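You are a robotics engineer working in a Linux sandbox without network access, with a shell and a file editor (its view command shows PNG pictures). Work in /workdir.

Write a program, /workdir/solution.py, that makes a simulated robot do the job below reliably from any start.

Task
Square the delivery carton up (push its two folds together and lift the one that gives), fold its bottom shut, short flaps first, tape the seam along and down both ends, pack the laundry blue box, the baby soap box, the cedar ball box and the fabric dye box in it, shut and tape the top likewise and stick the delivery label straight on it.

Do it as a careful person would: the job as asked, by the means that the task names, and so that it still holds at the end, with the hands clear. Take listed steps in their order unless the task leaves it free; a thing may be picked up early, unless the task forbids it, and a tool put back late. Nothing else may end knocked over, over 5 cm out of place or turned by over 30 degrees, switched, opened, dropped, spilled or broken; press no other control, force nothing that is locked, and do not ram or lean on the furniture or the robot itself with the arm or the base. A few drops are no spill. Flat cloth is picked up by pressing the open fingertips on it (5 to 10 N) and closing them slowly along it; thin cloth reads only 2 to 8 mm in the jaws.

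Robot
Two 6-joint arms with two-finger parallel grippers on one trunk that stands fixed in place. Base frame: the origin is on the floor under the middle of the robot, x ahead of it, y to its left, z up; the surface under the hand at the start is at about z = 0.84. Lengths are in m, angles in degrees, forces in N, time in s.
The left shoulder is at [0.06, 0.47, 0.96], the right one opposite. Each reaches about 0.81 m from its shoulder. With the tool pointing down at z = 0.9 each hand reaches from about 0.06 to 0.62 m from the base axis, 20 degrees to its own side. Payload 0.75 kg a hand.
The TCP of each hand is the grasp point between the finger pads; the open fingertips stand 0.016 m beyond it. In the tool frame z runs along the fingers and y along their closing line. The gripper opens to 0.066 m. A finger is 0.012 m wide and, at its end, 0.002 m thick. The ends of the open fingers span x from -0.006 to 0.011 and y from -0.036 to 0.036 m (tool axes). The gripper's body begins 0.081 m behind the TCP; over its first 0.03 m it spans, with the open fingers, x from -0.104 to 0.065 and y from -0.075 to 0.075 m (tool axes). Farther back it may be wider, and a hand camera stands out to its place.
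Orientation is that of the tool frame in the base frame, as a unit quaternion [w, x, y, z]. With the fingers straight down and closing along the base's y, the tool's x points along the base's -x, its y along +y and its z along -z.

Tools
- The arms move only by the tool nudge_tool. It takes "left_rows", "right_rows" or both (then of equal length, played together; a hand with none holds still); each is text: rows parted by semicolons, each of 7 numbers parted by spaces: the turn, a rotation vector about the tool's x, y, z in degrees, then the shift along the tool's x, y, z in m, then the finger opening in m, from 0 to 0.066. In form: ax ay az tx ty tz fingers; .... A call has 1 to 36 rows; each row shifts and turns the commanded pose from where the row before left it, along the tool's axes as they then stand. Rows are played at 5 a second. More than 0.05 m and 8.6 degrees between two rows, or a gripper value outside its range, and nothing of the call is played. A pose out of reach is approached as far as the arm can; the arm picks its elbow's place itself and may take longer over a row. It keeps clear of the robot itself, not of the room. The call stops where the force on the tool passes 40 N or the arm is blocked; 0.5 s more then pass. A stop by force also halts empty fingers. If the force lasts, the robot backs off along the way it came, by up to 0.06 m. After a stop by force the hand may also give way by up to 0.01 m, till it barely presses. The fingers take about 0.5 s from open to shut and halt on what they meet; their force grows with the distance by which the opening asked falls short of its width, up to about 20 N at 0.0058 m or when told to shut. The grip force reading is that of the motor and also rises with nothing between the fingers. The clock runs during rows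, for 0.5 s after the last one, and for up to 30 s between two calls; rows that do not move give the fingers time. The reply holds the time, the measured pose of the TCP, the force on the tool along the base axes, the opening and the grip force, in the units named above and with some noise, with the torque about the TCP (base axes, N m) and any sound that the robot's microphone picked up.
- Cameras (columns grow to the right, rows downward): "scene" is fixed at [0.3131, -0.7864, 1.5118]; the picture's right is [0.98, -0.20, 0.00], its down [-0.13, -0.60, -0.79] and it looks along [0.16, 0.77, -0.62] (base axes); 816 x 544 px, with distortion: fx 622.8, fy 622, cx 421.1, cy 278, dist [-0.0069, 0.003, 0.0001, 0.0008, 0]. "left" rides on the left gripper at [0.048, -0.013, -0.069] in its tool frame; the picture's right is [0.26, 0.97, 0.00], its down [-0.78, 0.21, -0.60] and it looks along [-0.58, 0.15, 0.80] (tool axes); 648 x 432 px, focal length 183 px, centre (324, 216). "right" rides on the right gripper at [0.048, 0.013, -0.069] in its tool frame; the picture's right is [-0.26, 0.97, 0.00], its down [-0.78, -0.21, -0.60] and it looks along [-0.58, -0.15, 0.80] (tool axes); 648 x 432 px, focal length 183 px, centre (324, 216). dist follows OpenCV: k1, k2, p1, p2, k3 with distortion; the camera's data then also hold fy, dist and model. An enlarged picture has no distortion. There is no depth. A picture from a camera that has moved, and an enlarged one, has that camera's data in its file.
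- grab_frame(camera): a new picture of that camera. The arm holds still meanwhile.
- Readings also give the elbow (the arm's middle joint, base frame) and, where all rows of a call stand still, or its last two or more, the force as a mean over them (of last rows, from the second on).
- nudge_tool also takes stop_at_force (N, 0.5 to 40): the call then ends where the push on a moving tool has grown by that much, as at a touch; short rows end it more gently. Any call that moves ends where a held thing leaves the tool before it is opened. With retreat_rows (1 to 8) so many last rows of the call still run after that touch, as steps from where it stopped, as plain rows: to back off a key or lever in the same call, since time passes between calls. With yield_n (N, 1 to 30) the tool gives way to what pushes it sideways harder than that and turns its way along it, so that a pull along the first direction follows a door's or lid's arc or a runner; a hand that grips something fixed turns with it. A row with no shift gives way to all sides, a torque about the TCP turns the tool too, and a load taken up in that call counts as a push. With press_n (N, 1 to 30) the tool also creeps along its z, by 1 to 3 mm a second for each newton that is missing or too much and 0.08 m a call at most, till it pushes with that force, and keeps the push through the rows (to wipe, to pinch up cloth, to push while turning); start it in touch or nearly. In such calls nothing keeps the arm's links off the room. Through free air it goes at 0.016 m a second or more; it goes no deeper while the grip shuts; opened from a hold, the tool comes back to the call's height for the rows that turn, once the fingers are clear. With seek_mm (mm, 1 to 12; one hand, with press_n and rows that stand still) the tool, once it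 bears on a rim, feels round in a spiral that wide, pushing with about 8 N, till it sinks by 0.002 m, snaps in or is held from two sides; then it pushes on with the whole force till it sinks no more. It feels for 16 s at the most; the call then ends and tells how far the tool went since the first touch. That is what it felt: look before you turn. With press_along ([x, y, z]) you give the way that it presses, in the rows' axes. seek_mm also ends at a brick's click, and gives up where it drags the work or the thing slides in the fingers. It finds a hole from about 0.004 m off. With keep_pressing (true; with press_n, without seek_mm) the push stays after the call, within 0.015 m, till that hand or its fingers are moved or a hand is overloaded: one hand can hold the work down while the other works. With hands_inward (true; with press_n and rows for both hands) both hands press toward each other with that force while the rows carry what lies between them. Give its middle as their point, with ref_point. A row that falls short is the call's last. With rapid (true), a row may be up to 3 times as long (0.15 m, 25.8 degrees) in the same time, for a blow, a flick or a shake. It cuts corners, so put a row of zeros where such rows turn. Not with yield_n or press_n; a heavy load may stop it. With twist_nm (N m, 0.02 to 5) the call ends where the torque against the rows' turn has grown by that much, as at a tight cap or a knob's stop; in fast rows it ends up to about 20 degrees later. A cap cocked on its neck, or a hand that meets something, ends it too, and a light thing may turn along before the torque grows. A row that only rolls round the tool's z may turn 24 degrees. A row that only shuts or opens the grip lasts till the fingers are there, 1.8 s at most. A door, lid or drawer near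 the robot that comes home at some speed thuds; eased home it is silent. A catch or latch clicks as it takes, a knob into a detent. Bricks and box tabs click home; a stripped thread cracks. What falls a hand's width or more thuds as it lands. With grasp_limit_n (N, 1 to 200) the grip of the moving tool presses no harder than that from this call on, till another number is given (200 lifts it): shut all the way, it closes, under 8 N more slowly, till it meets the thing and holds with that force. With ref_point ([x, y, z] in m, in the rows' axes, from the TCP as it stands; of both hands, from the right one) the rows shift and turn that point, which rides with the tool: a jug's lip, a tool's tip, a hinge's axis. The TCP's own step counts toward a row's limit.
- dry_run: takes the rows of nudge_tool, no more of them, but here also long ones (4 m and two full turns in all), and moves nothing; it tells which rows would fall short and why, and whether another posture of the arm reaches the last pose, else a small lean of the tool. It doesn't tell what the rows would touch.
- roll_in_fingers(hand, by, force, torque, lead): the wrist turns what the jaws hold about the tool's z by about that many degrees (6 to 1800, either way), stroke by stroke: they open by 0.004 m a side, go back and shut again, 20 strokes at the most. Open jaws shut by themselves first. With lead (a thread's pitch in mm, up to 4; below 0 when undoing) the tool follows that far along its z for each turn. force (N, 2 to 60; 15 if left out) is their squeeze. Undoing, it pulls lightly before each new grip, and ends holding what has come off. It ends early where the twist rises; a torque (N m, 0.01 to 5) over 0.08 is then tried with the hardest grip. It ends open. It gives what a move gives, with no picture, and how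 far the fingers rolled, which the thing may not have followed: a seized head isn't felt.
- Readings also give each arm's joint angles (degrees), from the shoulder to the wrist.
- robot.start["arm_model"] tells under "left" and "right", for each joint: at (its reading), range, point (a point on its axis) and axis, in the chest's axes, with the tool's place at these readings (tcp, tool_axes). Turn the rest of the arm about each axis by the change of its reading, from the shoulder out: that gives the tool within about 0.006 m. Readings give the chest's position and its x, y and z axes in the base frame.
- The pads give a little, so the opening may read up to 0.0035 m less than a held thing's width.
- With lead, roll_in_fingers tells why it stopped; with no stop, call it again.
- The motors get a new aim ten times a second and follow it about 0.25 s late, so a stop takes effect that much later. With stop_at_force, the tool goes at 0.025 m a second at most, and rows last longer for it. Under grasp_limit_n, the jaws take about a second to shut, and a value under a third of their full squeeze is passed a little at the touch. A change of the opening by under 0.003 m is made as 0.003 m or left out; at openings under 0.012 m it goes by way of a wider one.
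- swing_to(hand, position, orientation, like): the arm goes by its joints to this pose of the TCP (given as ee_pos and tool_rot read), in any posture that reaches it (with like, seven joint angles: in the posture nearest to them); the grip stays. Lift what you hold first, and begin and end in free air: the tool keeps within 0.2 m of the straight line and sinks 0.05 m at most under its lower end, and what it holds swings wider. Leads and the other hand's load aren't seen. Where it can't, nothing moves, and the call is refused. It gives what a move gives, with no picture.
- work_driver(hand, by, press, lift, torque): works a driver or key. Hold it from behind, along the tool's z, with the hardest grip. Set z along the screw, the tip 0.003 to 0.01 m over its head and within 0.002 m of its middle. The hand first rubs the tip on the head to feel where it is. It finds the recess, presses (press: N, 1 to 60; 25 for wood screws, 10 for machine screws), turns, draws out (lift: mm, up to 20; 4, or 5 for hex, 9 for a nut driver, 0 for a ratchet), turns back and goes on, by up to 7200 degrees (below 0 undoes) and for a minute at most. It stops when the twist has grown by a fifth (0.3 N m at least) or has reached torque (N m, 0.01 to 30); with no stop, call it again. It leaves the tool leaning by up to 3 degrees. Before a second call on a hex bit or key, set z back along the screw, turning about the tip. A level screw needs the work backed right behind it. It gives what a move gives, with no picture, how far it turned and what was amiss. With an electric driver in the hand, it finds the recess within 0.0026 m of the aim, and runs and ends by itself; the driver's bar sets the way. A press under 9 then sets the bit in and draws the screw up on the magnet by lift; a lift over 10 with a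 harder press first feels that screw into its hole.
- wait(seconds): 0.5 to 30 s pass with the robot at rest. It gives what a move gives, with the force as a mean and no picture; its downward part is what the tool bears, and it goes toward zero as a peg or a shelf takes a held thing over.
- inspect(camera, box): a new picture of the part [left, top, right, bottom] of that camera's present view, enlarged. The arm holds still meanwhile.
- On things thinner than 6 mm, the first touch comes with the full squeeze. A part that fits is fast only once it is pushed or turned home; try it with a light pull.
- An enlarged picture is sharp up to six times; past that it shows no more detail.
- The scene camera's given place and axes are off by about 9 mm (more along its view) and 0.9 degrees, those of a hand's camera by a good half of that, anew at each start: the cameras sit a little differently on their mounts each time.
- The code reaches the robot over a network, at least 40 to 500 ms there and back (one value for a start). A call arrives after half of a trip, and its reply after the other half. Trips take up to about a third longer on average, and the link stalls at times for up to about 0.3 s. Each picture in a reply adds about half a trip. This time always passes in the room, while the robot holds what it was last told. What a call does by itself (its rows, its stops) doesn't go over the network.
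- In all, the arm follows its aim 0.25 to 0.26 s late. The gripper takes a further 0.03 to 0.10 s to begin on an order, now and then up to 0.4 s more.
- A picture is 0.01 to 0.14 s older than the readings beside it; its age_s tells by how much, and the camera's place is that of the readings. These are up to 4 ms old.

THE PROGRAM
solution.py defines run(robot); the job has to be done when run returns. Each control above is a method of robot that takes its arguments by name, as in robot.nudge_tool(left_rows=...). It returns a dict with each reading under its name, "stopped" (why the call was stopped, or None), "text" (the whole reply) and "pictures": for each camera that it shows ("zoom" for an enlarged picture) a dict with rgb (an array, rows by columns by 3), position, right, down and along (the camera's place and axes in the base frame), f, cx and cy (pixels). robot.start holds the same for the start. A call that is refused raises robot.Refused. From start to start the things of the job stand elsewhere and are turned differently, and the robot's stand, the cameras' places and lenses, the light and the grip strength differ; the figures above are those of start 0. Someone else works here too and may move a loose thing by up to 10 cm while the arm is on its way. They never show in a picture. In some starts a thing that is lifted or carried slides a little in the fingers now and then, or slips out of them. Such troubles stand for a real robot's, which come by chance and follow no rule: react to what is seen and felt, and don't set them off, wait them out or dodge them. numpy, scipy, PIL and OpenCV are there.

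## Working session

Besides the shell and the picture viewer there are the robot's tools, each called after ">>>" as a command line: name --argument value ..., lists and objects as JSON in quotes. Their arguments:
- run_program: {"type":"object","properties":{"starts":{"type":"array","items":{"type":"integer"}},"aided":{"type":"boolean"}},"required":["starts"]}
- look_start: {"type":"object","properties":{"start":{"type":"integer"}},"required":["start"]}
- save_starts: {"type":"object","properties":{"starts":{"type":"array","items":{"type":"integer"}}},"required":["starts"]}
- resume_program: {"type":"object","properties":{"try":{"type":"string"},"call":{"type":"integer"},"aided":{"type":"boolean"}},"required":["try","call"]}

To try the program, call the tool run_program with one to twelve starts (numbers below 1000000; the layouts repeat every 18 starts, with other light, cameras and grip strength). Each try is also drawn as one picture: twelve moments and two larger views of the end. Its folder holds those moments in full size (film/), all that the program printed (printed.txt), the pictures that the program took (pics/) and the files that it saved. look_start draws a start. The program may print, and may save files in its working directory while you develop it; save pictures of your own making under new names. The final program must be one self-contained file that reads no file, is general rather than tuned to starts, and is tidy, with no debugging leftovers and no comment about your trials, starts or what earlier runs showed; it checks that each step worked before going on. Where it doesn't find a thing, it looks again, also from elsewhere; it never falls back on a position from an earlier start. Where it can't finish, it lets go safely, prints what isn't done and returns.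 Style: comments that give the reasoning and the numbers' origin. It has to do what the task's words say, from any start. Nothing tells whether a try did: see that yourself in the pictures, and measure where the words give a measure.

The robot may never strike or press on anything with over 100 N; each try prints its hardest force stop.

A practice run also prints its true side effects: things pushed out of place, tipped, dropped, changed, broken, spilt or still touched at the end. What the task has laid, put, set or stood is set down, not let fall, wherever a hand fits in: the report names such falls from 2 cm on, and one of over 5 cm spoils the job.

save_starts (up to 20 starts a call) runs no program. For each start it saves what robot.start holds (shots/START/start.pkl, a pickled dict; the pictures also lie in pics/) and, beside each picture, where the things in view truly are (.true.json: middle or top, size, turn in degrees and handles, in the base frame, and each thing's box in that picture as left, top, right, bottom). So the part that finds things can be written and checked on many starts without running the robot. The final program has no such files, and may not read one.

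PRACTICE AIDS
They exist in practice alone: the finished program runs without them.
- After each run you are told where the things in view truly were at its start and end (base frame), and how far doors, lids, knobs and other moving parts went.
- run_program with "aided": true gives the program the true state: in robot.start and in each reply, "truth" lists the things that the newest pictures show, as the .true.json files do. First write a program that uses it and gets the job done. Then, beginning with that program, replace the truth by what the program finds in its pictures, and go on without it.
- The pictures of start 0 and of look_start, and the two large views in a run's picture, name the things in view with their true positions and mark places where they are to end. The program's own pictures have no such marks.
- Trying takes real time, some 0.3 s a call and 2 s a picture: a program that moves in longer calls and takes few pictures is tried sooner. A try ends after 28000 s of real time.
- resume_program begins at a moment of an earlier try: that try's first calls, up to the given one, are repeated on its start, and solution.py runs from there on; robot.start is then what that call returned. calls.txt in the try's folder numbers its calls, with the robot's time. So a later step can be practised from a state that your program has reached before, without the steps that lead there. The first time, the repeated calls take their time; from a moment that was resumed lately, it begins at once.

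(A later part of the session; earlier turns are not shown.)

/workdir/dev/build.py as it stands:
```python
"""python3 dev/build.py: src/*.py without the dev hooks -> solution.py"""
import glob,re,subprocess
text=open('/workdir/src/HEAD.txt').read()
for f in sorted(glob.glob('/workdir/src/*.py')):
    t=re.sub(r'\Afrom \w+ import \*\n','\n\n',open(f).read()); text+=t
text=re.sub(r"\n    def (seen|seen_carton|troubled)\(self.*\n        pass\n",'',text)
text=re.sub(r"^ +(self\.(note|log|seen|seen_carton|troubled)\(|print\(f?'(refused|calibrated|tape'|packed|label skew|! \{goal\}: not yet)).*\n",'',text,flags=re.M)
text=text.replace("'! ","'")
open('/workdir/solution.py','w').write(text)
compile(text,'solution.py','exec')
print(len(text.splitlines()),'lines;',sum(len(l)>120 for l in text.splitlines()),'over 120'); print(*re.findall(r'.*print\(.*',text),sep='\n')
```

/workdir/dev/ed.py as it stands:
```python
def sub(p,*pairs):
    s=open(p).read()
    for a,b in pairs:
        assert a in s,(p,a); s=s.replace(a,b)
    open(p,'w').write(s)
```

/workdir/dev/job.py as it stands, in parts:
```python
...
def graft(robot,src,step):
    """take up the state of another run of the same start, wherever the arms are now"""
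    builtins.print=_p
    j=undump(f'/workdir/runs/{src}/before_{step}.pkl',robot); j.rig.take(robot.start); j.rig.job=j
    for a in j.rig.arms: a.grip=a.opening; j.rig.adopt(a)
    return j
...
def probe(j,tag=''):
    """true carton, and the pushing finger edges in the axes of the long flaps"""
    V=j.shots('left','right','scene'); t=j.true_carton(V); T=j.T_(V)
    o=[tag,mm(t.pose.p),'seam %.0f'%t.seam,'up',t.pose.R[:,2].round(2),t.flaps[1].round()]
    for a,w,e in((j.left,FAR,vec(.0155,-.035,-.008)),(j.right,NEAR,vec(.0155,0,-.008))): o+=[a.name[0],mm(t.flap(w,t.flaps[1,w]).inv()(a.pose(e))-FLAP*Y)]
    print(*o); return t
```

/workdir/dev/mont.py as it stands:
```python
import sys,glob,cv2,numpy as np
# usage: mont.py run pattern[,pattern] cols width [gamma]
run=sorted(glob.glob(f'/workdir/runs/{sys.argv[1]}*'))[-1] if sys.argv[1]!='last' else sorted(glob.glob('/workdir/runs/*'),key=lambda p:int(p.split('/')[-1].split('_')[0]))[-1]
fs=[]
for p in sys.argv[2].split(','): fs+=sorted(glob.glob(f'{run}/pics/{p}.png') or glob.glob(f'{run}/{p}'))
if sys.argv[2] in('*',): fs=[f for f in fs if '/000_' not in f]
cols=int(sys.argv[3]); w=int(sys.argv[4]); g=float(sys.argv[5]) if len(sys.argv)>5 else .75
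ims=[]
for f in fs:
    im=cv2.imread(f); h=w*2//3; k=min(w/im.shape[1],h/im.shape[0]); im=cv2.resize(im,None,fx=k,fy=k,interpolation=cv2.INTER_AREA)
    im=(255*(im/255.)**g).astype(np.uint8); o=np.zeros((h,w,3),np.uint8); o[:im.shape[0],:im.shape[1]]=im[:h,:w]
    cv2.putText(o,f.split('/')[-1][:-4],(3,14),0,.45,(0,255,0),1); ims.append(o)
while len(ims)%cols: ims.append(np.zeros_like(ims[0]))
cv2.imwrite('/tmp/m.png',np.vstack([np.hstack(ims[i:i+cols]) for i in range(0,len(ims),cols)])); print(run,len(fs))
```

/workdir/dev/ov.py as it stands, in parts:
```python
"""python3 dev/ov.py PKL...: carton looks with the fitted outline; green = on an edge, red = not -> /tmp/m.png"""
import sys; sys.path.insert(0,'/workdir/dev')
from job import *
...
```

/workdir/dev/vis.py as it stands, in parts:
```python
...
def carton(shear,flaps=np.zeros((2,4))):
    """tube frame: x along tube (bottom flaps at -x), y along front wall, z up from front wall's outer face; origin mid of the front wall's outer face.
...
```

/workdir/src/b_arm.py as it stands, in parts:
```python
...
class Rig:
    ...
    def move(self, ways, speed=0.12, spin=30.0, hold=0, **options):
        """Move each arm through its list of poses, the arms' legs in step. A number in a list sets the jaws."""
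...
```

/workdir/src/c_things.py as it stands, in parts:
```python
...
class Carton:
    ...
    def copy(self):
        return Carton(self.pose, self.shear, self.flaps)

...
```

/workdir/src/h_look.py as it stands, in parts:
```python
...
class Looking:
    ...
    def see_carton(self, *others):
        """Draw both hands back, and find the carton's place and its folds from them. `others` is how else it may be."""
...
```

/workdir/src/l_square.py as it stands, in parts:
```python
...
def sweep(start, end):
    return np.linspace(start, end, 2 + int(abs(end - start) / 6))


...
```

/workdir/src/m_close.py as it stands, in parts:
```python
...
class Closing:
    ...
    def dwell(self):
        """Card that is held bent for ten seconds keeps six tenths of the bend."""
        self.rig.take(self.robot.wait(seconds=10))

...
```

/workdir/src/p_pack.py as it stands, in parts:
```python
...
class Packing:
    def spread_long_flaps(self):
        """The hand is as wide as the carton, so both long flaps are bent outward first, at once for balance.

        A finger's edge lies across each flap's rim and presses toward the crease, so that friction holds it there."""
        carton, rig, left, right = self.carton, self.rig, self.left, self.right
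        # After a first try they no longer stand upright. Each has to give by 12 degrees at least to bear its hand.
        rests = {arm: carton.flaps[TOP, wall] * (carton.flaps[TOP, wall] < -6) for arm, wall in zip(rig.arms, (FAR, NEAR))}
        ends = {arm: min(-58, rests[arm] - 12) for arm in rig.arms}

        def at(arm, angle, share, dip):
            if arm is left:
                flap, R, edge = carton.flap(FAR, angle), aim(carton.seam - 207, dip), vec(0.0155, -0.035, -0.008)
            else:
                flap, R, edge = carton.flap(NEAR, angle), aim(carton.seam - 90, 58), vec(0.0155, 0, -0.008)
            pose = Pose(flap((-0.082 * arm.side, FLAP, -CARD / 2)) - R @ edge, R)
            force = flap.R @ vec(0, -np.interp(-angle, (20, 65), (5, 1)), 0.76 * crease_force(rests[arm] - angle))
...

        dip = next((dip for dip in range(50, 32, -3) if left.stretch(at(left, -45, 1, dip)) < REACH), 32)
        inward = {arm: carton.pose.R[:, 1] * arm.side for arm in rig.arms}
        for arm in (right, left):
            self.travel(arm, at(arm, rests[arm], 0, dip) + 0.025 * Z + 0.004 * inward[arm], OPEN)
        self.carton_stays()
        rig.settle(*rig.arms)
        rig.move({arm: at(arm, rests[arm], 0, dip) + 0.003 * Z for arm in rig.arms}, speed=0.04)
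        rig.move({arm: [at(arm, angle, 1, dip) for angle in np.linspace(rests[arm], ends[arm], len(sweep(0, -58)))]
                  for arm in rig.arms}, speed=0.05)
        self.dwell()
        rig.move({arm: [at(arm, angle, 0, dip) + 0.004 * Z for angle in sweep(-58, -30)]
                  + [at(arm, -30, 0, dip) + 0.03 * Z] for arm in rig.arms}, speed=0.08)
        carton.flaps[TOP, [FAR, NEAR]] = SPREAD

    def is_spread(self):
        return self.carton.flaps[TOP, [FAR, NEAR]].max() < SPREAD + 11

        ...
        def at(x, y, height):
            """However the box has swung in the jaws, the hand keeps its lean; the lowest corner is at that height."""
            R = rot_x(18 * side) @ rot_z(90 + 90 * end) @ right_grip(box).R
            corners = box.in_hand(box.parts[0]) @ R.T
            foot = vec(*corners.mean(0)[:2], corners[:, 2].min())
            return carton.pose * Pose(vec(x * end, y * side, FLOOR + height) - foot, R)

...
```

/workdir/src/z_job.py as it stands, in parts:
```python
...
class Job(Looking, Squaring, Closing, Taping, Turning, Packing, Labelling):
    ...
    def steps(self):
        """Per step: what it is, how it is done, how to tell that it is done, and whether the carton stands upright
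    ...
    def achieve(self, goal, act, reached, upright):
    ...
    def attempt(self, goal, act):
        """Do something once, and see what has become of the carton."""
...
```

```bash
cd /workdir && cat > /tmp/e.py <<'EOF'
import sys; sys.path.insert(0,'/workdir/dev')
from ed import sub
sub('/workdir/src/p_pack.py',
("""        rests = {arm: carton.flaps[TOP, wall] * (carton.flaps[TOP, wall] < -6) for arm, wall in zip(rig.arms, (FAR, NEAR))}
""","""        rests = {arm: angle * (angle < -6) for arm, angle in zip(rig.arms, carton.flaps[TOP, [FAR, NEAR]])}
"""),
("""        rig.move({arm: [at(arm, angle, 1, dip) for angle in np.linspace(rests[arm], ends[arm], len(sweep(0, -58)))]
                  for arm in rig.arms}, speed=0.05)
        self.dwell()
        rig.move({arm: [at(arm, angle, 0, dip) + 0.004 * Z for angle in sweep(-58, -30)]
                  + [at(arm, -30, 0, dip) + 0.03 * Z] for arm in rig.arms}, speed=0.08)
""","""        rig.move({arm: [at(arm, angle, 1, dip) for angle in np.linspace(rests[arm], ends[arm], len(sweep(0, -58)))]
                  for arm in rig.arms}, speed=0.05)
        self.dwell()
        rig.move({arm: [at(arm, ends[arm] + angle, 0, dip) + 0.004 * Z for angle in sweep(0, 28)]
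                  + [at(arm, ends[arm] + 28, 0, dip) + 0.03 * Z] for arm in rig.arms}, speed=0.08)
"""))
EOF
python3 /tmp/e.py; grep -n "def sweep" -A6 src/*.py | head -20; python3 dev/build.py; python3 dev/lint.py; cat runs/155_start4059/printed.txt | head -30; sed -n 360,420p runs/155_start4059/calls.txt | cut -c1-110; ls runs | tail -8
```

```text
src/e_see.py:200:def sweep_for(views, blocks, colours, reach, turns, others=(), step=0.008):
src/e_see.py-201-    """For each turn, the motion on the table that brings the blocks' outline best onto their colour; best first."""
src/e_see.py-202-    middle = blocks.mean((0, 1))
src/e_see.py-203-    line = np.arange(-round(reach / step), round(reach / step) + 1) * step
src/e_see.py-204-    shifts = np.array([(x, y, 0) for x in line for y in line])
src/e_see.py-205-    maps = [cv2.GaussianBlur(view.likeness(view.rgb, colours).astype(np.float32), (0, 0), 1.5) for view in views]
src/e_see.py-206-    found = []
--
src/l_square.py:8:def sweep(start, end):
src/l_square.py-9-    return np.linspace(start, end, 2 + int(abs(end - start) / 6))
src/l_square.py-10-
src/l_square.py-11-
src/l_square.py-12-class Squaring:
src/l_square.py-13-    def open_tube(self):
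src/l_square.py-14-        """The left fingertips push against the left fold's flap and hold the lower wall by the 4 mm that its own flap
2692 lines; 0 over 120
            print('Even after three strips, the tape does not show everywhere.')
            print(f'{goal}: {trouble}')
                print(f'get clear: {trouble}')
            print(f'Not everything is back in its place, because {trouble}.')
        print(f'Stopped, because {trouble}. Not done: {", ".join(step[0] for step in steps)}.')
        print(f'The arms are not folded up, because {trouble}.')
Stopped, because the carton was not found as it should be. Not done: spread the long top flaps, pack the laundry blue box, pack the baby soap box, pack the cedar ball box, pack the fabric dye box, fold the short top flaps, fold the long top flaps, tape the top, put the tape gun back, stick the label on.
360 542.6 s nudge_tool
361 543.7 s swing_to
362 546.6 s swing_to
363 546.7 s grab_frame
364 546.9 s grab_frame
365 547.6 s grab_frame
366 547.8 s grab_frame
367 547.9 s grab_frame
368 549.4 s swing_to
369 550.6 s swing_to
370 550.9 s grab_frame
371 551.1 s grab_frame
372 551.2 s grab_frame
373 553.0 s nudge_tool
374 556.2 s nudge_tool
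375 566.8 s wait
376 569.0 s nudge_tool
377 570.3 s swing_to
378 570.5 s grab_frame
379 571.8 s swing_to
380 572.0 s grab_frame
381 572.1 s grab_frame
382 577.1 s swing_to
383 578.3 s swing_to
384 578.4 s grab_frame
385 578.6 s grab_frame
386 578.8 s grab_frame
387 580.5 s nudge_tool
388 584.1 s nudge_tool
389 594.7 s wait
390 597.0 s nudge_tool
391 598.4 s swing_to
392 598.5 s grab_frame
393 600.0 s swing_to
394 600.1 s grab_frame
395 600.2 s grab_frame
396 602.7 s nudge_tool
397 604.1 s swing_to
398 606.5 s swing_to
399 607.6 s swing_to
400 610.8 s swing_to
401 612.0 s swing_to
402 613.1 s nudge_tool
403 613.9 s nudge_tool
404 614.7 s nudge_tool
405 615.5 s nudge_tool
406 619.0 s nudge_tool
407 620.2 s nudge_tool
408 622.3 s nudge_tool
409 623.5 s swing_to
410 626.4 s swing_to
411 626.5 s grab_frame
412 628.2 s nudge_tool
413 629.6 s swing_to
414 631.7 s swing_to
415 633.6 s swing_to
416 634.9 s swing_to
417 635.0 s grab_frame
418 635.1 s grab_frame
419 637.4 s swing_to
420 638.6 s swing_to
155_start4054
155_start4059
155_start4064
155_start4072
156_start4051
156_start4054
156_start4059
157_start4059
```

```bash
cd /workdir && cat src/b_arm.py
```

```text
from a_geom import *
# ---------------------------------------------------------------- the arms

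# Link lengths and joint ranges as robot.start["arm_model"] gives them, taken back to all joints at zero.
UPPER_ARM, FOREARM, HAND = vec(0.0595, 0, 0.3), 0.3, 0.2
JOINT_LOW, JOINT_HIGH = vec(-175, -104, 2, -175, -105, -175), vec(175, 70, 178, 175, 126, 175)
LINKS = ((rot_z, 2, 0 * X), (rot_y, 1, 0 * X), (rot_y, 1, UPPER_ARM), (rot_z, 2, 0.2 * Z), (rot_y, 1, 0.1 * Z),
         (rot_z, 2, 0.07 * Z))
# Mass (kg) and its centre for the links after the waist: typical for an arm of this build.
MASSES = ((1, 0.80, vec(0.02, 0, 0.227)), (2, 0.39, 0.105 * Z), (3, 0.27, 0.05 * Z), (4, 0.13, 0.047 * Z),
          (5, 0.60, vec(-0.015, 0, 0.045)))
# A joint rests off its command by SAG per N m of weight, and trails it by STICK plus DRAG per N m
# (degrees, fitted to the readings against the commands).
SAG = vec(0.31, 0.22, 0.12, 0.55, 0.25, 0.3)
STICK = vec(0.16, 0.50, 0.35, 0.22, 0.26, 0.19)
DRAG = vec(0, 0.10, 0.04, 0, 0, 0)
FOOT = 0.095  # the radius of the round foot under each shoulder
OPEN = 0.066
TIP = 0.016  # the fingertips stand this far beyond the TCP
# Beyond this distance from shoulder to wrist, the joints' friction alone reads as 40 N and stops the arm.
REACH = 0.555
# A finger, measured in pictures. Per row: the tool's z, half its width, and where its inner and its outer face are.
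FINGER = np.array([(TIP, 0.006, 0, 0.002), (0.006, 0.009, 0.001, 0.007), (-0.006, 0.013, 0.002, 0.012),
                   (-0.02, 0.017, 0.004, 0.018), (-0.035, 0.021, 0.005, 0.024), (-0.05, 0.027, 0.007, 0.027),
                   (-0.07, 0.021, 0.007, 0.027)])


def tip(point, R):
    """The tool's pose that puts the fingertips at a point."""
    return Pose(point - R[:, 2] * TIP, R)


def finger_points(opening, steps=1):
    """Points on both fingers, in tool axes."""
    rings = np.array([[(0.002 + sx * wide, sy * (opening / 2 + y), z) for y in (inner, outer) for sx in (-1, 0, 1)
                       for sy in (-1, 1)] for z, wide, inner, outer in FINGER])
    between = [np.linspace(a, b, steps + 1)[1:] for a, b in zip(rings, rings[1:])]
    return np.concatenate(between + [rings[:1]]).reshape(-1, 3)


# The finger rail, the motor, the camera block on its bracket, and the wrist (tool axes, measured in pictures).
HAND_BLOCKS = np.array([span((-0.025, 0.027), (-0.075, 0.075), (-0.097, -0.072)),
                        span((-0.038, 0.015), (-0.035, 0.035), (-0.13, -0.08)),
                        span((-0.07, -0.035), (-0.02, 0.02), (-0.132, -0.108)),
                        span((-0.107, -0.064), (-0.023, 0.023), (-0.135, -0.09)),
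                        span((-0.025, 0.025), (-0.03, 0.03), (-0.2, -0.13))])


def edge_points(blocks, step=0.018):
    points = []
    for B in blocks:
        for a, b in EDGES:
            points += list(np.linspace(B[a], B[b], 2 + int(norm(B[a] - B[b]) / step)))
    return np.unique(np.round(points, 5), axis=0)


def rod(a, b, width):
    along = unit(b - a)
    return block((a + b) / 2, (width, width, norm(b - a)), axes(along, X if abs(along[0]) < 0.9 else Y))


class Arm:
    """One arm. Poses and joint angles here are true ones; `error` is what the motors' readings lack."""

    def __init__(self, name):
        self.name = name
        self.side = 1 if name == 'left' else -1
        self.shoulder = vec(0.06, 0.47 * self.side, 0.96)
        self.signs = vec(-self.side, 1, 1, -self.side, 1, -self.side)  # the left arm's roll joints count backward
        self.error = np.zeros(6)
        self.base = self.drawn = Pose(self.shoulder)  # where the arm truly stands, and where its controller has it
        self.mount = np.zeros(6)  # the hand camera's shift (mm) and turn (degrees) on its mount
        stalk = span((0.025, 0.064), (-0.013 * self.side - 0.012, -0.013 * self.side + 0.012), (-0.088, -0.064))
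        self.blocks = np.concatenate([HAND_BLOCKS, [stalk]])
        self.body = edge_points(self.blocks)
        self.load = None  # (mass, centre in tool axes, opening when it was gripped) of what is carried
        self.grip = OPEN
        self.trail = np.zeros(6)  # per joint, from -1 to 1: the way it last moved
        self.trim = np.zeros(6)  # what the model of sag and friction lacks at the present place
        self.read = self.q = self.pose = self.force = self.opening = self.goal = self.q_goal = self.sent = None

    def has_lost_load(self):
        return bool(self.load) and self.opening < self.load[2] / 2

    def frames(self, q, base=None):
        """Each joint's point, the axes after it and its own axis; and the tool's pose."""
        p, R, joints = (base or self.base).p, (base or self.base).R, []
        for angle, (rot, axis, offset) in zip(q, LINKS):
            p = p + R @ offset
            R = R @ rot(angle)
            joints.append((p, R, R[:, axis]))
        return joints, Pose(p + R[:, 2] * (HAND - 0.07), R)

    def forward(self, q, base=None):
        return self.frames(q, base)[1]

    def stretch(self, pose):
        """Distance from shoulder to wrist; the arm is straight at 0.606 m."""
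        return norm(pose.p - pose.R[:, 2] * HAND - self.shoulder)

    def postures(self, pose, margin=0.0):
        """The joint angles that give this pose, elbow up: none, one or two."""
        pose = self.base.inv() * pose
        w = pose.p - pose.R[:, 2] * HAND
        upper = norm(UPPER_ARM)
        c = (w @ w - upper ** 2 - FOREARM ** 2) / (2 * upper * FOREARM)
        if abs(c) > 1:
            return []
        bend, crank = math.acos(c), math.atan2(UPPER_ARM[0], UPPER_ARM[2])
        lean = math.atan2(math.hypot(w[0], w[1]), w[2]) - math.atan2(FOREARM * math.sin(bend), upper + FOREARM * c)
        arm = np.degrees([math.atan2(w[1], w[0]), lean - crank, bend + crank])
        M = (rot_z(arm[0]) @ rot_y(arm[1] + arm[2])).T @ pose.R
        found = [np.r_[arm, np.degrees([math.atan2(s * M[1, 2], s * M[0, 2]),
                                        math.atan2(s * math.hypot(M[0, 2], M[1, 2]), M[2, 2]),
                                        math.atan2(s * M[2, 1], -s * M[2, 0])])] for s in (1, -1)]
        return [q for q in found if (q - self.error > JOINT_LOW + margin).all()
                and (q - self.error < JOINT_HIGH - margin).all()]

    def posture(self, pose, like):
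        return min(self.postures(pose, 1.0), key=lambda q: np.abs(q - like).sum(), default=None)

    def courses(self, poses, margin=4.0):
        """The ways to go through all these poses without a jump of the joints: each a list of postures."""
        found = []
        for q in self.postures(poses[0], margin):
            way = [q]
            for pose in poses[1:]:
                way += [q for q in self.postures(pose, margin) if np.abs(q - way[-1]).max() < 45][:1]
            if len(way) == len(poses):
                found.append(way)
        return found

    def start_for(self, poses):
        """The posture at the first pose from which the joints go through the others evenly and clear of the stops."""
        def jumps(q):
            way = [q]
            for pose in poses[1:]:
                way.append(min(self.postures(pose, 4.0), key=lambda q: np.abs(q - way[-1]).sum(), default=way[-1]))
            return (np.diff(way, axis=0) ** 2).sum() + np.abs(way).max()

        return min(self.postures(poses[0], 2.0), key=jumps, default=None)

    def with_roll(self, pose, q):
        """The posture near q that keeps q's forearm roll, has the fingertips where `pose` has them, and its axes
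        as nearly as that allows."""
        def miss(change):
            at = self.forward(q + np.insert(change, 3, 0))
            return np.r_[(at.ahead(TIP).p - pose.ahead(TIP).p) * 3000, turn_of(at.R @ pose.R.T)]

        return q + np.insert(least_squares(miss, np.zeros(5)).x, 3, 0)

    def weight(self, q):
        """The torque of gravity about each joint."""
        joints, tool = self.frames(q)
        masses = [(link, mass, joints[link][0] + joints[link][1] @ centre) for link, mass, centre in MASSES]
        if self.load:
            masses.append((5, self.load[0], tool(self.load[1])))
        return vec(*[sum(9.81 * mass * (axis[1] * (at[0] - p[0]) - axis[0] * (at[1] - p[1]))
                         for link, mass, at in masses if link >= j) for j, (p, _, axis) in enumerate(joints)])

    def command(self, q):
        """The pose to command so that the arm truly comes to q, against its sag and friction."""
        torque = self.weight(q)
        lead = self.trail * (STICK + DRAG * np.abs(torque)) - SAG * torque + self.trim
        return self.forward(q - self.error + lead, self.drawn)

    def pressing(self, pose, force):
        """The pose to aim for so that the fingertips, kept at `pose` by what they touch, push with `force`."""
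        q = self.posture(pose, self.q_goal)
        if q is None:
            return pose
        at = pose.ahead(TIP).p
        return self.forward(q + SAG * vec(*[axis @ np.cross(at - p, force) for p, _, axis in self.frames(q)[0]]))

    def points(self, pose, opening=None, fingers=True):
        tips = finger_points(self.grip if opening is None else opening)
        return pose(np.concatenate([self.body, tips]) if fingers else self.body)

    def limbs(self, q):
        """Upper arm, forearm and wrist housing as blocks."""
        joints = self.frames(q)[0]
        elbow, wrist, R = joints[2][0], joints[4][0], joints[3][1]
        return np.array([rod(self.shoulder, elbow, 0.07), rod(elbow, wrist, 0.055),
                         block(wrist + R @ vec(0, 0, -0.015), (0.075, 0.085, 0.09), R)])

    def solid(self, q, opening=None):
        """The whole arm as blocks."""
        half = (self.grip if opening is None else opening) / 2
        fingers = [span((0.002 - wide, 0.002 + wide), sorted((s * (half + inner), s * (half + outer))), z)
                   for s in (-1, 1) for wide, inner, outer, z in ((0.011, 0, 0.009, (0, TIP)),
                                                                  (0.019, 0.002, 0.02, (-0.028, 0)),
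                                                                  (0.027, 0.004, 0.027, (-0.072, -0.028)))]
        return np.concatenate([self.limbs(q), self.forward(q)(np.concatenate([self.blocks, fingers]))])


class Rig:
    """Both arms, driven in true poses."""

    def __init__(self, robot):
        self.robot = robot
        self.left, self.right = self.arms = Arm('left'), Arm('right')
        self.reply = None
        self.heard = {'rip': 0, 'snap': 0}  # how often the tape has been heard coming off its roll, and being cut
        self.mount = np.zeros(6)  # the scene camera's shift (mm) and turn (degrees)
        self.tints = dict.fromkeys(('scene', 'left', 'right'), (1, 1, 1))
        self.take(robot.start)
        for arm in self.arms:
            arm.grip = arm.opening
            self.adopt(arm)

    def take(self, reply):
        self.reply = reply
        for arm in self.arms:
            if arm.name + '_ee_pos' in reply:
                angles = reply[arm.name + '_joint angles']
                arm.read = vec(*angles[:2], *angles[3:]) * arm.signs
                arm.told = Pose(reply[arm.name + '_ee_pos'], from_quat(reply[arm.name + '_tool_rot']))
                arm.force = vec(*reply.get(arm.name + '_mean force', reply[arm.name + '_contact_force']))
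                arm.opening = reply[arm.name + '_opening']
            arm.q = arm.read + arm.error
            arm.pose = arm.forward(arm.q) + (arm.told.p - arm.forward(arm.read, arm.drawn).p)
        return reply

    def adopt(self, arm):
        """After a stop the command is not known; it is taken to be the one that holds the arm where it is."""
        arm.trail, arm.trim = np.zeros(6), np.zeros(6)
        arm.goal, arm.q_goal, arm.sent = arm.pose, arm.q, arm.command(arm.q)

    def swing(self, arm, q):
        """Go straight by the joints to a posture, through free air."""
        trail, arm.trail, arm.trim = arm.trail, np.clip((q - arm.q) / 2, -1, 1), np.zeros(6)
        sent, angles = arm.command(q), [float(a) for a in (q - arm.error) * arm.signs]
        try:
            reply = self.take(self.robot.swing_to(hand=arm.name, position=[float(c) for c in sent.p],
                                                  orientation=to_quat(sent.R), like=angles[:2] + [0.0] + angles[2:]))
        except self.robot.Refused as refusal:
            # It refuses wide arcs, and ways close by the other arm. Rows cannot pass the straight wrist.
            print('refused', arm.name, arm.q_goal.round(), q.round(), refusal)
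            arm.trail, far = trail, np.abs(q - arm.q_goal).max()
            if far < 60 and q[4] * arm.q_goal[4] > 0:
                return self.follow({arm: np.linspace(arm.q_goal, q, 2 + int(far / 5))[1:]})
            if far < 25:
                raise Stopped(f'the {arm.name} arm cannot swing: {refusal}')
            between = max((arm.q_goal + (q - arm.q_goal) * share for share in (0.4, 0.6)), key=lambda at: abs(at[4]))
            self.swing(arm, between)
            return self.swing(arm, q)
        arm.goal, arm.q_goal, arm.sent = arm.forward(q), q, sent
        short = reply['stopped'] or norm(arm.pose.p - arm.goal.p) > 0.03
        if short:
            self.adopt(arm)
        self.check_loads()
        if short:
            raise Stopped(f'the {arm.name} arm was stopped on its way: {reply["stopped"]}')

    def check_loads(self):
        for arm in self.arms:
            if arm.has_lost_load():
                raise Lost(f'what the {arm.name} hand held has slipped out')

    def rows(self, arm, pose, grip):
        """The rows of nudge_tool that take an arm on to a true pose, or to a posture."""
        q, pose = (arm.posture(pose, arm.q_goal), pose) if isinstance(pose, Pose) else (pose, arm.forward(pose))
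        if q is None or (np.abs(q - arm.q_goal).max() > 60 and abs(q[4]) > 22):
            raise Trouble(f'the {arm.name} hand cannot reach {pose.p.round(3)}')
        step = q - arm.q_goal
        if abs(step[3]) > 20:  # with the wrist nearly straight, the forearm has to roll far; it does so in stages
            first = self.rows(arm, arm.with_roll(pose, arm.q_goal + step * 18 / abs(step[3])), grip)
            return first + self.rows(arm, pose, grip)
        arm.trail = np.clip(arm.trail + step / 0.12, -1, 1)
        arm.trim = arm.trim * math.exp(-np.abs(step).max() / 25)
        sent = arm.command(q)
        local = arm.sent.inv() * sent
        arm.goal, arm.q_goal, arm.sent, arm.grip = pose, q, sent, grip
        spin = turn_of(local.R)
        parts = math.ceil(max(norm(local.p) / 0.048, norm(spin) / 8.3, 1e-6))
        return ['%.4f %.4f %.4f %.6f %.6f %.6f %.4f' % (*spin / parts, *turn(-spin * k / parts) @ local.p / parts, grip)
                for k in range(parts)]

    def move(self, ways, speed=0.12, spin=30.0, hold=0, **options):
        """Move each arm through its list of poses, the arms' legs in step. A number in a list sets the jaws."""
        ways = {arm: way if isinstance(way, list) else [way] for arm, way in ways.items()}
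        state = {arm: (arm.goal, arm.grip) for arm in ways}
        paths = {arm: [] for arm in ways}
        for leg in range(max(map(len, ways.values()))):
            ends, count = {}, 1
            for arm, way in ways.items():
                item = way[min(leg, len(way) - 1)]
                pose, grip = state[arm]
                ends[arm] = (item if isinstance(item, tuple) else (item, grip) if isinstance(item, Pose)
                             else (pose, item))
                step = pose.inv() * ends[arm][0]
                count = max(count, math.ceil(5 * max(norm(step.p) / speed, norm(turn_of(step.R)) / spin) - 1e-6),
                            3 if ends[arm][1] != grip else 1)
            for arm in ways:
                paths[arm] += [(state[arm][0].toward(ends[arm][0], k / count), ends[arm][1])
                               for k in range(1, count + 1)]
            state = ends
        steps = [{arm: paths[arm][k] for arm in ways} for k in range(len(paths[next(iter(ways))]))]
        steps += steps[-1:] * hold
        for _ in range(4):
            done, stop = self.play(steps, options)
            if not stop:
                return
            # A flap that slides off a finger is also told as a held thing leaving; that is no reason to end.
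            if 'left the tool' not in stop:
                break
            steps = steps[done:]
        raise Stopped(f'a move was stopped: {stop}')

    def follow(self, ways, **options):
        """Play postures, one a row: for ways on which a wrist goes straight, where poses would be ambiguous."""
        stop = self.play([{arm: (q, arm.grip) for arm, q in zip(ways, postures)} for postures in zip(*ways.values())],
                         options)[1]
        if stop:
            raise Stopped(f'a move was stopped: {stop}')

    def play(self, steps, options):
        """Send the steps, 36 rows a call. Returns how many were done, and why the rest was not."""
        arms = list(steps[0])
        saved = [dict(vars(arm)) for arm in arms]
        rows, owner = {arm: [] for arm in arms}, []
        try:
            for index, step in enumerate(steps):
                some = {arm: self.rows(arm, *step[arm]) for arm in arms}
                count = max(map(len, some.values()))
                owner += [index] * count
                for arm in arms:
                    rows[arm] += some[arm] + ['0 0 0 0 0 0 %.4f' % arm.grip] * (count - len(some[arm]))
        except Trouble:
            for arm, state in zip(arms, saved):
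                vars(arm).update(state)
            raise
        for first in range(0, len(owner), 36):
            text = {arm.name + '_rows': '; '.join(rows[arm][first:first + 36]) for arm in arms}
            reply = self.take(self.robot.nudge_tool(**text, **options))
            for sound in self.heard:
                self.heard[sound] += len(re.findall(rf'\b{sound}\b', reply['text']))
            short = re.search(r'hand out of reach.*', reply['text'])
            stop = reply['stopped'] or short and short[0]
            if stop:
                row = re.search(r'row (\d+)', stop)
                done = owner[min(first + (int(row[1]) - 1 if row else 0), len(owner) - 1)]
                for arm in arms:
                    self.adopt(arm)
                    arm.grip = steps[done][arm][1]
                break
        else:
            done, stop = len(steps), None
        self.check_loads()
        return done, stop

    def settle(self, *arms, within=0.0012, tries=3):
        """In free air: take out what the readings still lack of the goal."""
        for _ in range(tries):
            off = [arm for arm in arms if norm(arm.goal.p - arm.pose.p) > within]
            if not off:
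                return
            for arm in off:
                lack = arm.q_goal - arm.q
                lack = np.where(np.abs(lack) > 0.07, np.clip(lack, -2, 2), 0)
                onward = lack * arm.trail > 0.5 * np.abs(lack)
                arm.trim = arm.trim + np.where(onward, lack, 0)
                arm.trail = np.where(lack != 0, np.sign(lack), arm.trail)
            self.move({arm: arm.goal for arm in off})
```

```bash
cd /workdir && cat runs/157_start4059/solution.py; cat runs/157_start4059/log.txt | head -40; python3 dev/mont.py 155_start4059 '378_*,380_*,381_*' 3 640; 
cat > solution.py <<'EOF'
import sys; sys.path.insert(0,'/workdir/dev')  #base 381
from job import *
def run(robot):
    j=graft(robot,'156_start4059','spread'); j.alarms=[]
    j.carton.flaps[TOP,[FAR,NEAR]]=SPREAD
    probe(j,'start')
    g=j.carton.copy(); g.flaps[TOP,[FAR,NEAR]]=0
    j.see_carton(g)
    print('spread?',j.is_spread())
    if not j.is_spread(): j.achieve(*j.steps()[7])
    probe(j,'end')
EOF
```

```text
import sys; sys.path.insert(0,'/workdir/dev')  #base 374
from job import *
def run(robot):
    j=graft(robot,'156_start4059','spread'); print('edge',j.table_edge,mm(j.carton.pose.p)); probe(j)
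edge 0.2762089755979162 [345 -124 892]
 [340 -124 892] seam 133 up [-0. -0. 1.] [-66. 1. -58. 2.] l [-77 -5 -12] r [81 -3 -5]Traceback (most recent call last):
  File "/workdir/dev/mont.py", line 14, in <module>
    cv2.imwrite('/tmp/m.png',np.vstack([np.hstack(ims[i:i+cols]) for i in range(0,len(ims),cols)])); print(run,len(fs))
                             ~~~~~~~~~^^^^^^^^^^^^^^^^^^^^^^^^^^^^^^^^^^^^^^^^^^^^^^^^^^^^^^^^^^^^
    return _nx.concatenate(arrs, 0, dtype=dtype, casting=casting)
           ~~~~~~~~~~~~~~~^^^^^^^^^^^^^^^^^^^^^^^^^^^^^^^^^^^^^^^
ValueError: need at least one array to concatenate
```

View /tmp/m.png

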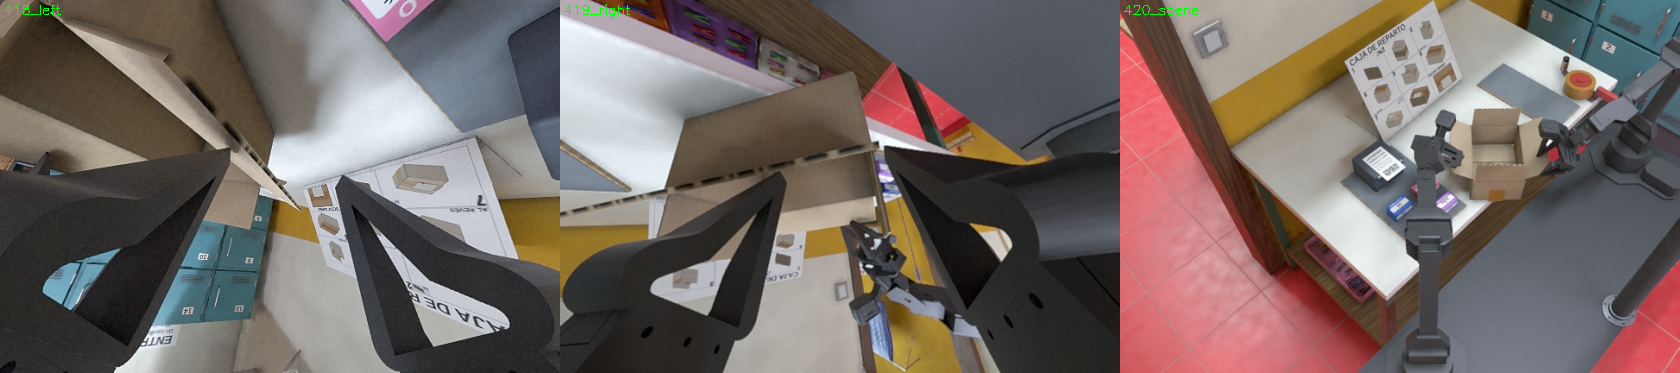

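```bash
cd /workdir && ls runs/155_start4059/ ; ls runs/155_start4059/pics | head -5; ls runs/155_start4059/pics | wc -l; ls runs/155_start4059/pics | grep -E '^(37|38|39)' | grep png | tr '\n' ' '
```

```text
calls.txt
film
film.png
pics
printed.txt
solution.py
000_left.json
000_left.png
000_right.json
000_right.png
000_scene.json
318
370_right.png 371_scene.png 390_left.png 394_right.png 395_scene.png 396_left.png 397_right.png 398_scene.png 
```

>>> resume_program --try "155_start4059" --call 381 --aided true

```text
start 4059: the program ran to its end; ended at 575 s after 11 calls; force stops 0; side effects: none; picture: runs/158_start4059/film.png
truly, at the start (base frame, m): delivery carton middle [0.445, -0.115, 0.842], turned -90.0 degrees; laundry blue box middle [0.434, 0.192, 0.869], turned -91.0 degrees; delivery carton inside top [0.4, -0.115, 0.918], turned -90.0 degrees; baby soap box middle [0.431, 0.082, 0.868], turned -91.0 degrees; cedar ball box middle [0.349, 0.195, 0.87], turned -91.0 degrees; fabric dye box middle [0.347, 0.085, 0.867], turned -91.0 degrees; delivery label middle [0.558, 0.134, 0.926], turned -91.0 degrees; delivery carton front bottom flap middle [0.356, -0.115, 0.842], turned to 0.0 degrees (shut 90.0, open 0.0); delivery carton left bottom flap middle [0.36, -0.08, 0.848], turned to 0.0 degrees (shut 90.0, open 0.0); delivery carton back bottom flap middle [0.356, -0.265, 0.851], turned to 0.0 degrees (shut 90.0, open 0.0); delivery carton left wall middle [0.445, -0.08, 0.848], turned to 2.0 degrees (shut 90.0, open 0.0); delivery carton back wall middle [0.445, -0.265, 0.851], turned to 178.0 degrees (shut 90.0, open 0.0); delivery carton left top flap middle [0.53, -0.08, 0.848], turned to 0.0 degrees (shut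 90.0, open 0.0); delivery carton front top flap middle [0.534, -0.115, 0.842], turned to 0.0 degrees (shut 90.0, open 0.0); delivery carton back top flap middle [0.534, -0.265, 0.851], turned to 0.0 degrees (shut 90.0, open 0.0); goods board middle [0.478, 0.136, 0.845], turned -91.0 degrees
truly, at the end (base frame, m): delivery carton middle [0.278, -0.184, 0.892], turned 132.0 degrees; laundry blue box middle [0.434, 0.192, 0.869], turned -91.0 degrees; baby soap box middle [0.431, 0.083, 0.868], turned -91.0 degrees; cedar ball box middle [0.349, 0.195, 0.87], turned -91.0 degrees; fabric dye box middle [0.347, 0.085, 0.867], turned -91.0 degrees; delivery label middle [0.558, 0.134, 0.926], turned -91.0 degrees; delivery carton front top flap middle [0.262, -0.198, 0.975], turned to -33.4 degrees (shut 90.0, open 0.0); delivery carton right top flap middle [0.258, -0.048, 0.977], turned to 1.5 degrees (shut 90.0, open 0.0); delivery carton back top flap middle [0.405, -0.059, 0.972], turned to -40.1 degrees (shut 90.0, open 0.0); delivery carton left top flap middle [0.407, -0.212, 0.977], turned to 1.4 degrees (shut 90.0, open 0.0); delivery carton right wall middle [0.257, -0.047, 0.892], turned to 87.4 degrees (shut 90.0, open 0.0); delivery carton back wall middle [0.387, -0.076, 0.892], turned to 92.6 degrees (shut 90.0, open 0.0); delivery carton right bottom flap middle [0.284, -0.074, 0.846], turned to 89.9 degrees (shut 90.0, open 0.0); delivery carton left wall middle [0.408, -0.212, 0.892], turned to 87.4 degrees (shut 90.0, open 0.0); delivery carton back bottom flap middle [0.359, -0.101, 0.842], turned to 90.0 degrees (shut 90.0, open 0.0); delivery carton left bottom flap middle [0.381, -0.185, 0.846], turned to 89.9 degrees (shut 90.0, open 0.0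)
truly, parts that move: delivery carton front bottom flap turns from 90 (shut) to 0 (open) degrees: 0 at the start, 0 to 90.3 on the way, 90.2 at the end; delivery carton left bottom flap turns from 90 (shut) to 0 (open) degrees: 0 at the start, 0 to 89.9 on the way, 89.9 at the end; delivery carton back bottom flap turns from 90 (shut) to 0 (open) degrees: 0 at the start, 0 to 90 on the way, 90 at the end; delivery carton left wall turns from 90 (shut) to 0 (open) degrees: 2 at the start, 2 to 87.4 on the way, 87.4 at the end; delivery carton back wall turns from 90 (shut) to 0 (open) degrees: 178 at the start, 92.6 to 178 on the way, 92.6 at the end; delivery carton left top flap turns from 90 (shut) to 0 (open) degrees: 0 at the start, 0 to 1.4 on the way, 1.4 at the end; delivery carton front top flap turns from 90 (shut) to 0 (open) degrees: 0 at the start, -59.5 to 0 on the way, -33.4 at the end; delivery carton back top flap turns from 90 (shut) to 0 (open) degrees: 0 at the start, -70.4 to 0 on the way, -40.1 at the end
```

```bash
cd /workdir && cat runs/158_start4059/log.txt; cat runs/158_start4059/printed.txt | head; python3 dev/mont.py 155_start4059 '390_*,394_*,395_*,396_*,397_*,398_*' 3 640
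```

```text
start [340 -123 892] seam 133 up [-0. -0. 1.] [-40. 1. -33. 2.] l [-191 32 -152] r [-24 137 -5]
[9] see carton 0.71 [343 -125 891] s 134 sh 89 [-40 3 -33 -1] err [2.4 -1.4 -1.1] 0.3 1.5 [1 2 0 -2]
spread? True
end [340 -123 892] seam 133 up [-0. -0. 1.] [-40. 1. -33. 2.] l [-192 32 -152] r [-24 137 -4]
/workdir/runs/155_start4059 6
```

View /tmp/m.png

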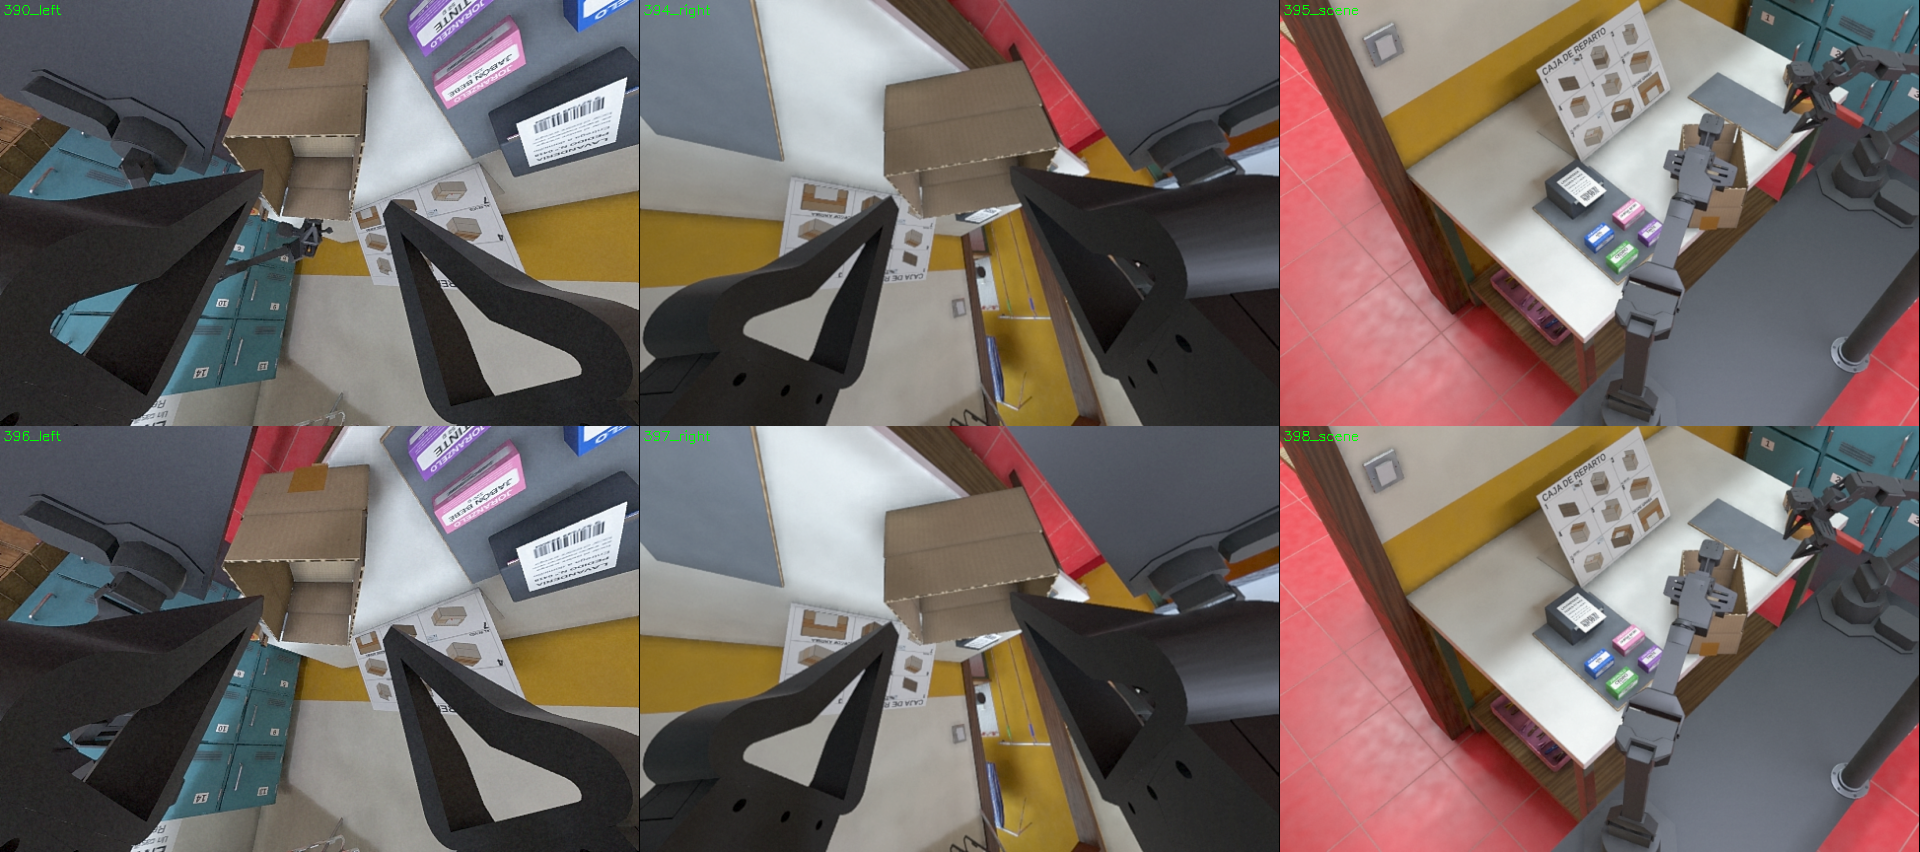

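```bash
cd /workdir && ls runs/155_start4059/pics | grep -E '^(39|40|41|42)' | grep png | tr '\n' ' '; cat > solution.py <<'EOF'
import sys; sys.path.insert(0,'/workdir/dev')  #base 381
from job import *
def run(robot):
    j=graft(robot,'156_start4059','spread'); j.alarms=[]
    j.carton.flaps[TOP,[FAR,NEAR]]=SPREAD
    j.see_carton()
    for k in range(3):
        j.attempt('spread',j.spread_long_flaps)
        probe(j,'after retry')
EOF
python3 dev/mont.py 155_start4059 '40*,41*' 3 640
```

```text
390_left.png 394_right.png 395_scene.png 396_left.png 397_right.png 398_scene.png 401_left.png 402_right.png 403_scene.png 409_left.png 411_right.png 412_scene.png 415_left.png 416_right.png 417_scene.png 423_left.png 425_right.png 426_scene.png /workdir/runs/155_start4059 9
```

>>> resume_program --try "155_start4059" --call 381 --aided true

```text
start 4059: the program ran to its end; ended at 652 s after 62 calls; force stops 0; side effects: none; picture: runs/159_start4059/film.png
truly, at the start (base frame, m): delivery carton middle [0.445, -0.115, 0.842], turned -90.0 degrees; laundry blue box middle [0.434, 0.192, 0.869], turned -91.0 degrees; delivery carton inside top [0.4, -0.115, 0.918], turned -90.0 degrees; baby soap box middle [0.431, 0.082, 0.868], turned -91.0 degrees; cedar ball box middle [0.349, 0.195, 0.87], turned -91.0 degrees; fabric dye box middle [0.347, 0.085, 0.867], turned -91.0 degrees; delivery label middle [0.558, 0.134, 0.926], turned -91.0 degrees; delivery carton front bottom flap middle [0.356, -0.115, 0.842], turned to 0.0 degrees (shut 90.0, open 0.0); delivery carton left bottom flap middle [0.36, -0.08, 0.848], turned to 0.0 degrees (shut 90.0, open 0.0); delivery carton back bottom flap middle [0.356, -0.265, 0.851], turned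 to 0.0 degrees (shut 90.0, open 0.0); delivery carton left wall middle [0.445, -0.08, 0.848], turned to 2.0 degrees (shut 90.0, open 0.0); delivery carton back wall middle [0.445, -0.265, 0.851], turned to 178.0 degrees (shut 90.0, open 0.0); delivery carton left top flap middle [0.53, -0.08, 0.848], turned to 0.0 degrees (shut 90.0, open 0.0); delivery carton front top flap middle [0.534, -0.115, 0.842], turned to 0.0 degrees (shut 90.0, open 0.0); delivery carton back top flap middle [0.534, -0.265, 0.851], turned to 0.0 degrees (shut 90.0, open 0.0); goods board middle [0.478, 0.136, 0.845], turned -91.0 degrees
truly, at the end (base frame, m): delivery carton middle [0.278, -0.184, 0.892], turned 132.0 degrees; laundry blue box middle [0.434, 0.192, 0.869], turned -91.0 degrees; baby soap box middle [0.431, 0.083, 0.868], turned -91.0 degrees; cedar ball box middle [0.349, 0.195, 0.87], turned -91.0 degrees; fabric dye box middle [0.347, 0.085, 0.867], turned -91.0 degrees; delivery label middle [0.558, 0.134, 0.926], turned -91.0 degrees; delivery carton right top flap middle [0.258, -0.048, 0.977], turned to 1.4 degrees (shut 90.0, open 0.0); delivery carton front top flap middle [0.261, -0.199, 0.974], turned to -36.3 degrees (shut 90.0, open 0.0); delivery carton back top flap middle [0.406, -0.059, 0.972], turned to -40.6 degrees (shut 90.0, open 0.0); delivery carton left top flap middle [0.407, -0.212, 0.977], turned to 1.3 degrees (shut 90.0, open 0.0); delivery carton right wall middle [0.257, -0.047, 0.892], turned to 87.4 degrees (shut 90.0, open 0.0); delivery carton back wall middle [0.387, -0.076, 0.892], turned to 92.6 degrees (shut 90.0, open 0.0); delivery carton right bottom flap middle [0.284, -0.074, 0.846], turned to 89.8 degrees (shut 90.0, open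 0.0); delivery carton left wall middle [0.408, -0.213, 0.892], turned to 87.4 degrees (shut 90.0, open 0.0); delivery carton back bottom flap middle [0.359, -0.102, 0.842], turned to 90.0 degrees (shut 90.0, open 0.0); delivery carton left bottom flap middle [0.381, -0.185, 0.846], turned to 89.8 degrees (shut 90.0, open 0.0)
truly, parts that move: delivery carton front bottom flap turns from 90 (shut) to 0 (open) degrees: 0 at the start, 0 to 90.2 on the way, 90.1 at the end; delivery carton left bottom flap turns from 90 (shut) to 0 (open) degrees: 0 at the start, 0 to 89.9 on the way, 89.8 at the end; delivery carton back bottom flap turns from 90 (shut) to 0 (open) degrees: 0 at the start, 0 to 90 on the way, 90 at the end; delivery carton left wall turns from 90 (shut) to 0 (open) degrees: 2 at the start, 2 to 87.4 on the way, 87.4 at the end; delivery carton back wall turns from 90 (shut) to 0 (open) degrees: 178 at the start, 92.6 to 178 on the way, 92.6 at the end; delivery carton left top flap turns from 90 (shut) to 0 (open) degrees: 0 at the start, 0 to 1.4 on the way, 1.3 at the end; delivery carton front top flap turns from 90 (shut) to 0 (open) degrees: 0 at the start, -63.7 to 0 on the way, -36.3 at the end; delivery carton back top flap turns from 90 (shut) to 0 (open) degrees: 0 at the start, -70.9 to 0 on the way, -40.6 at the end
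```

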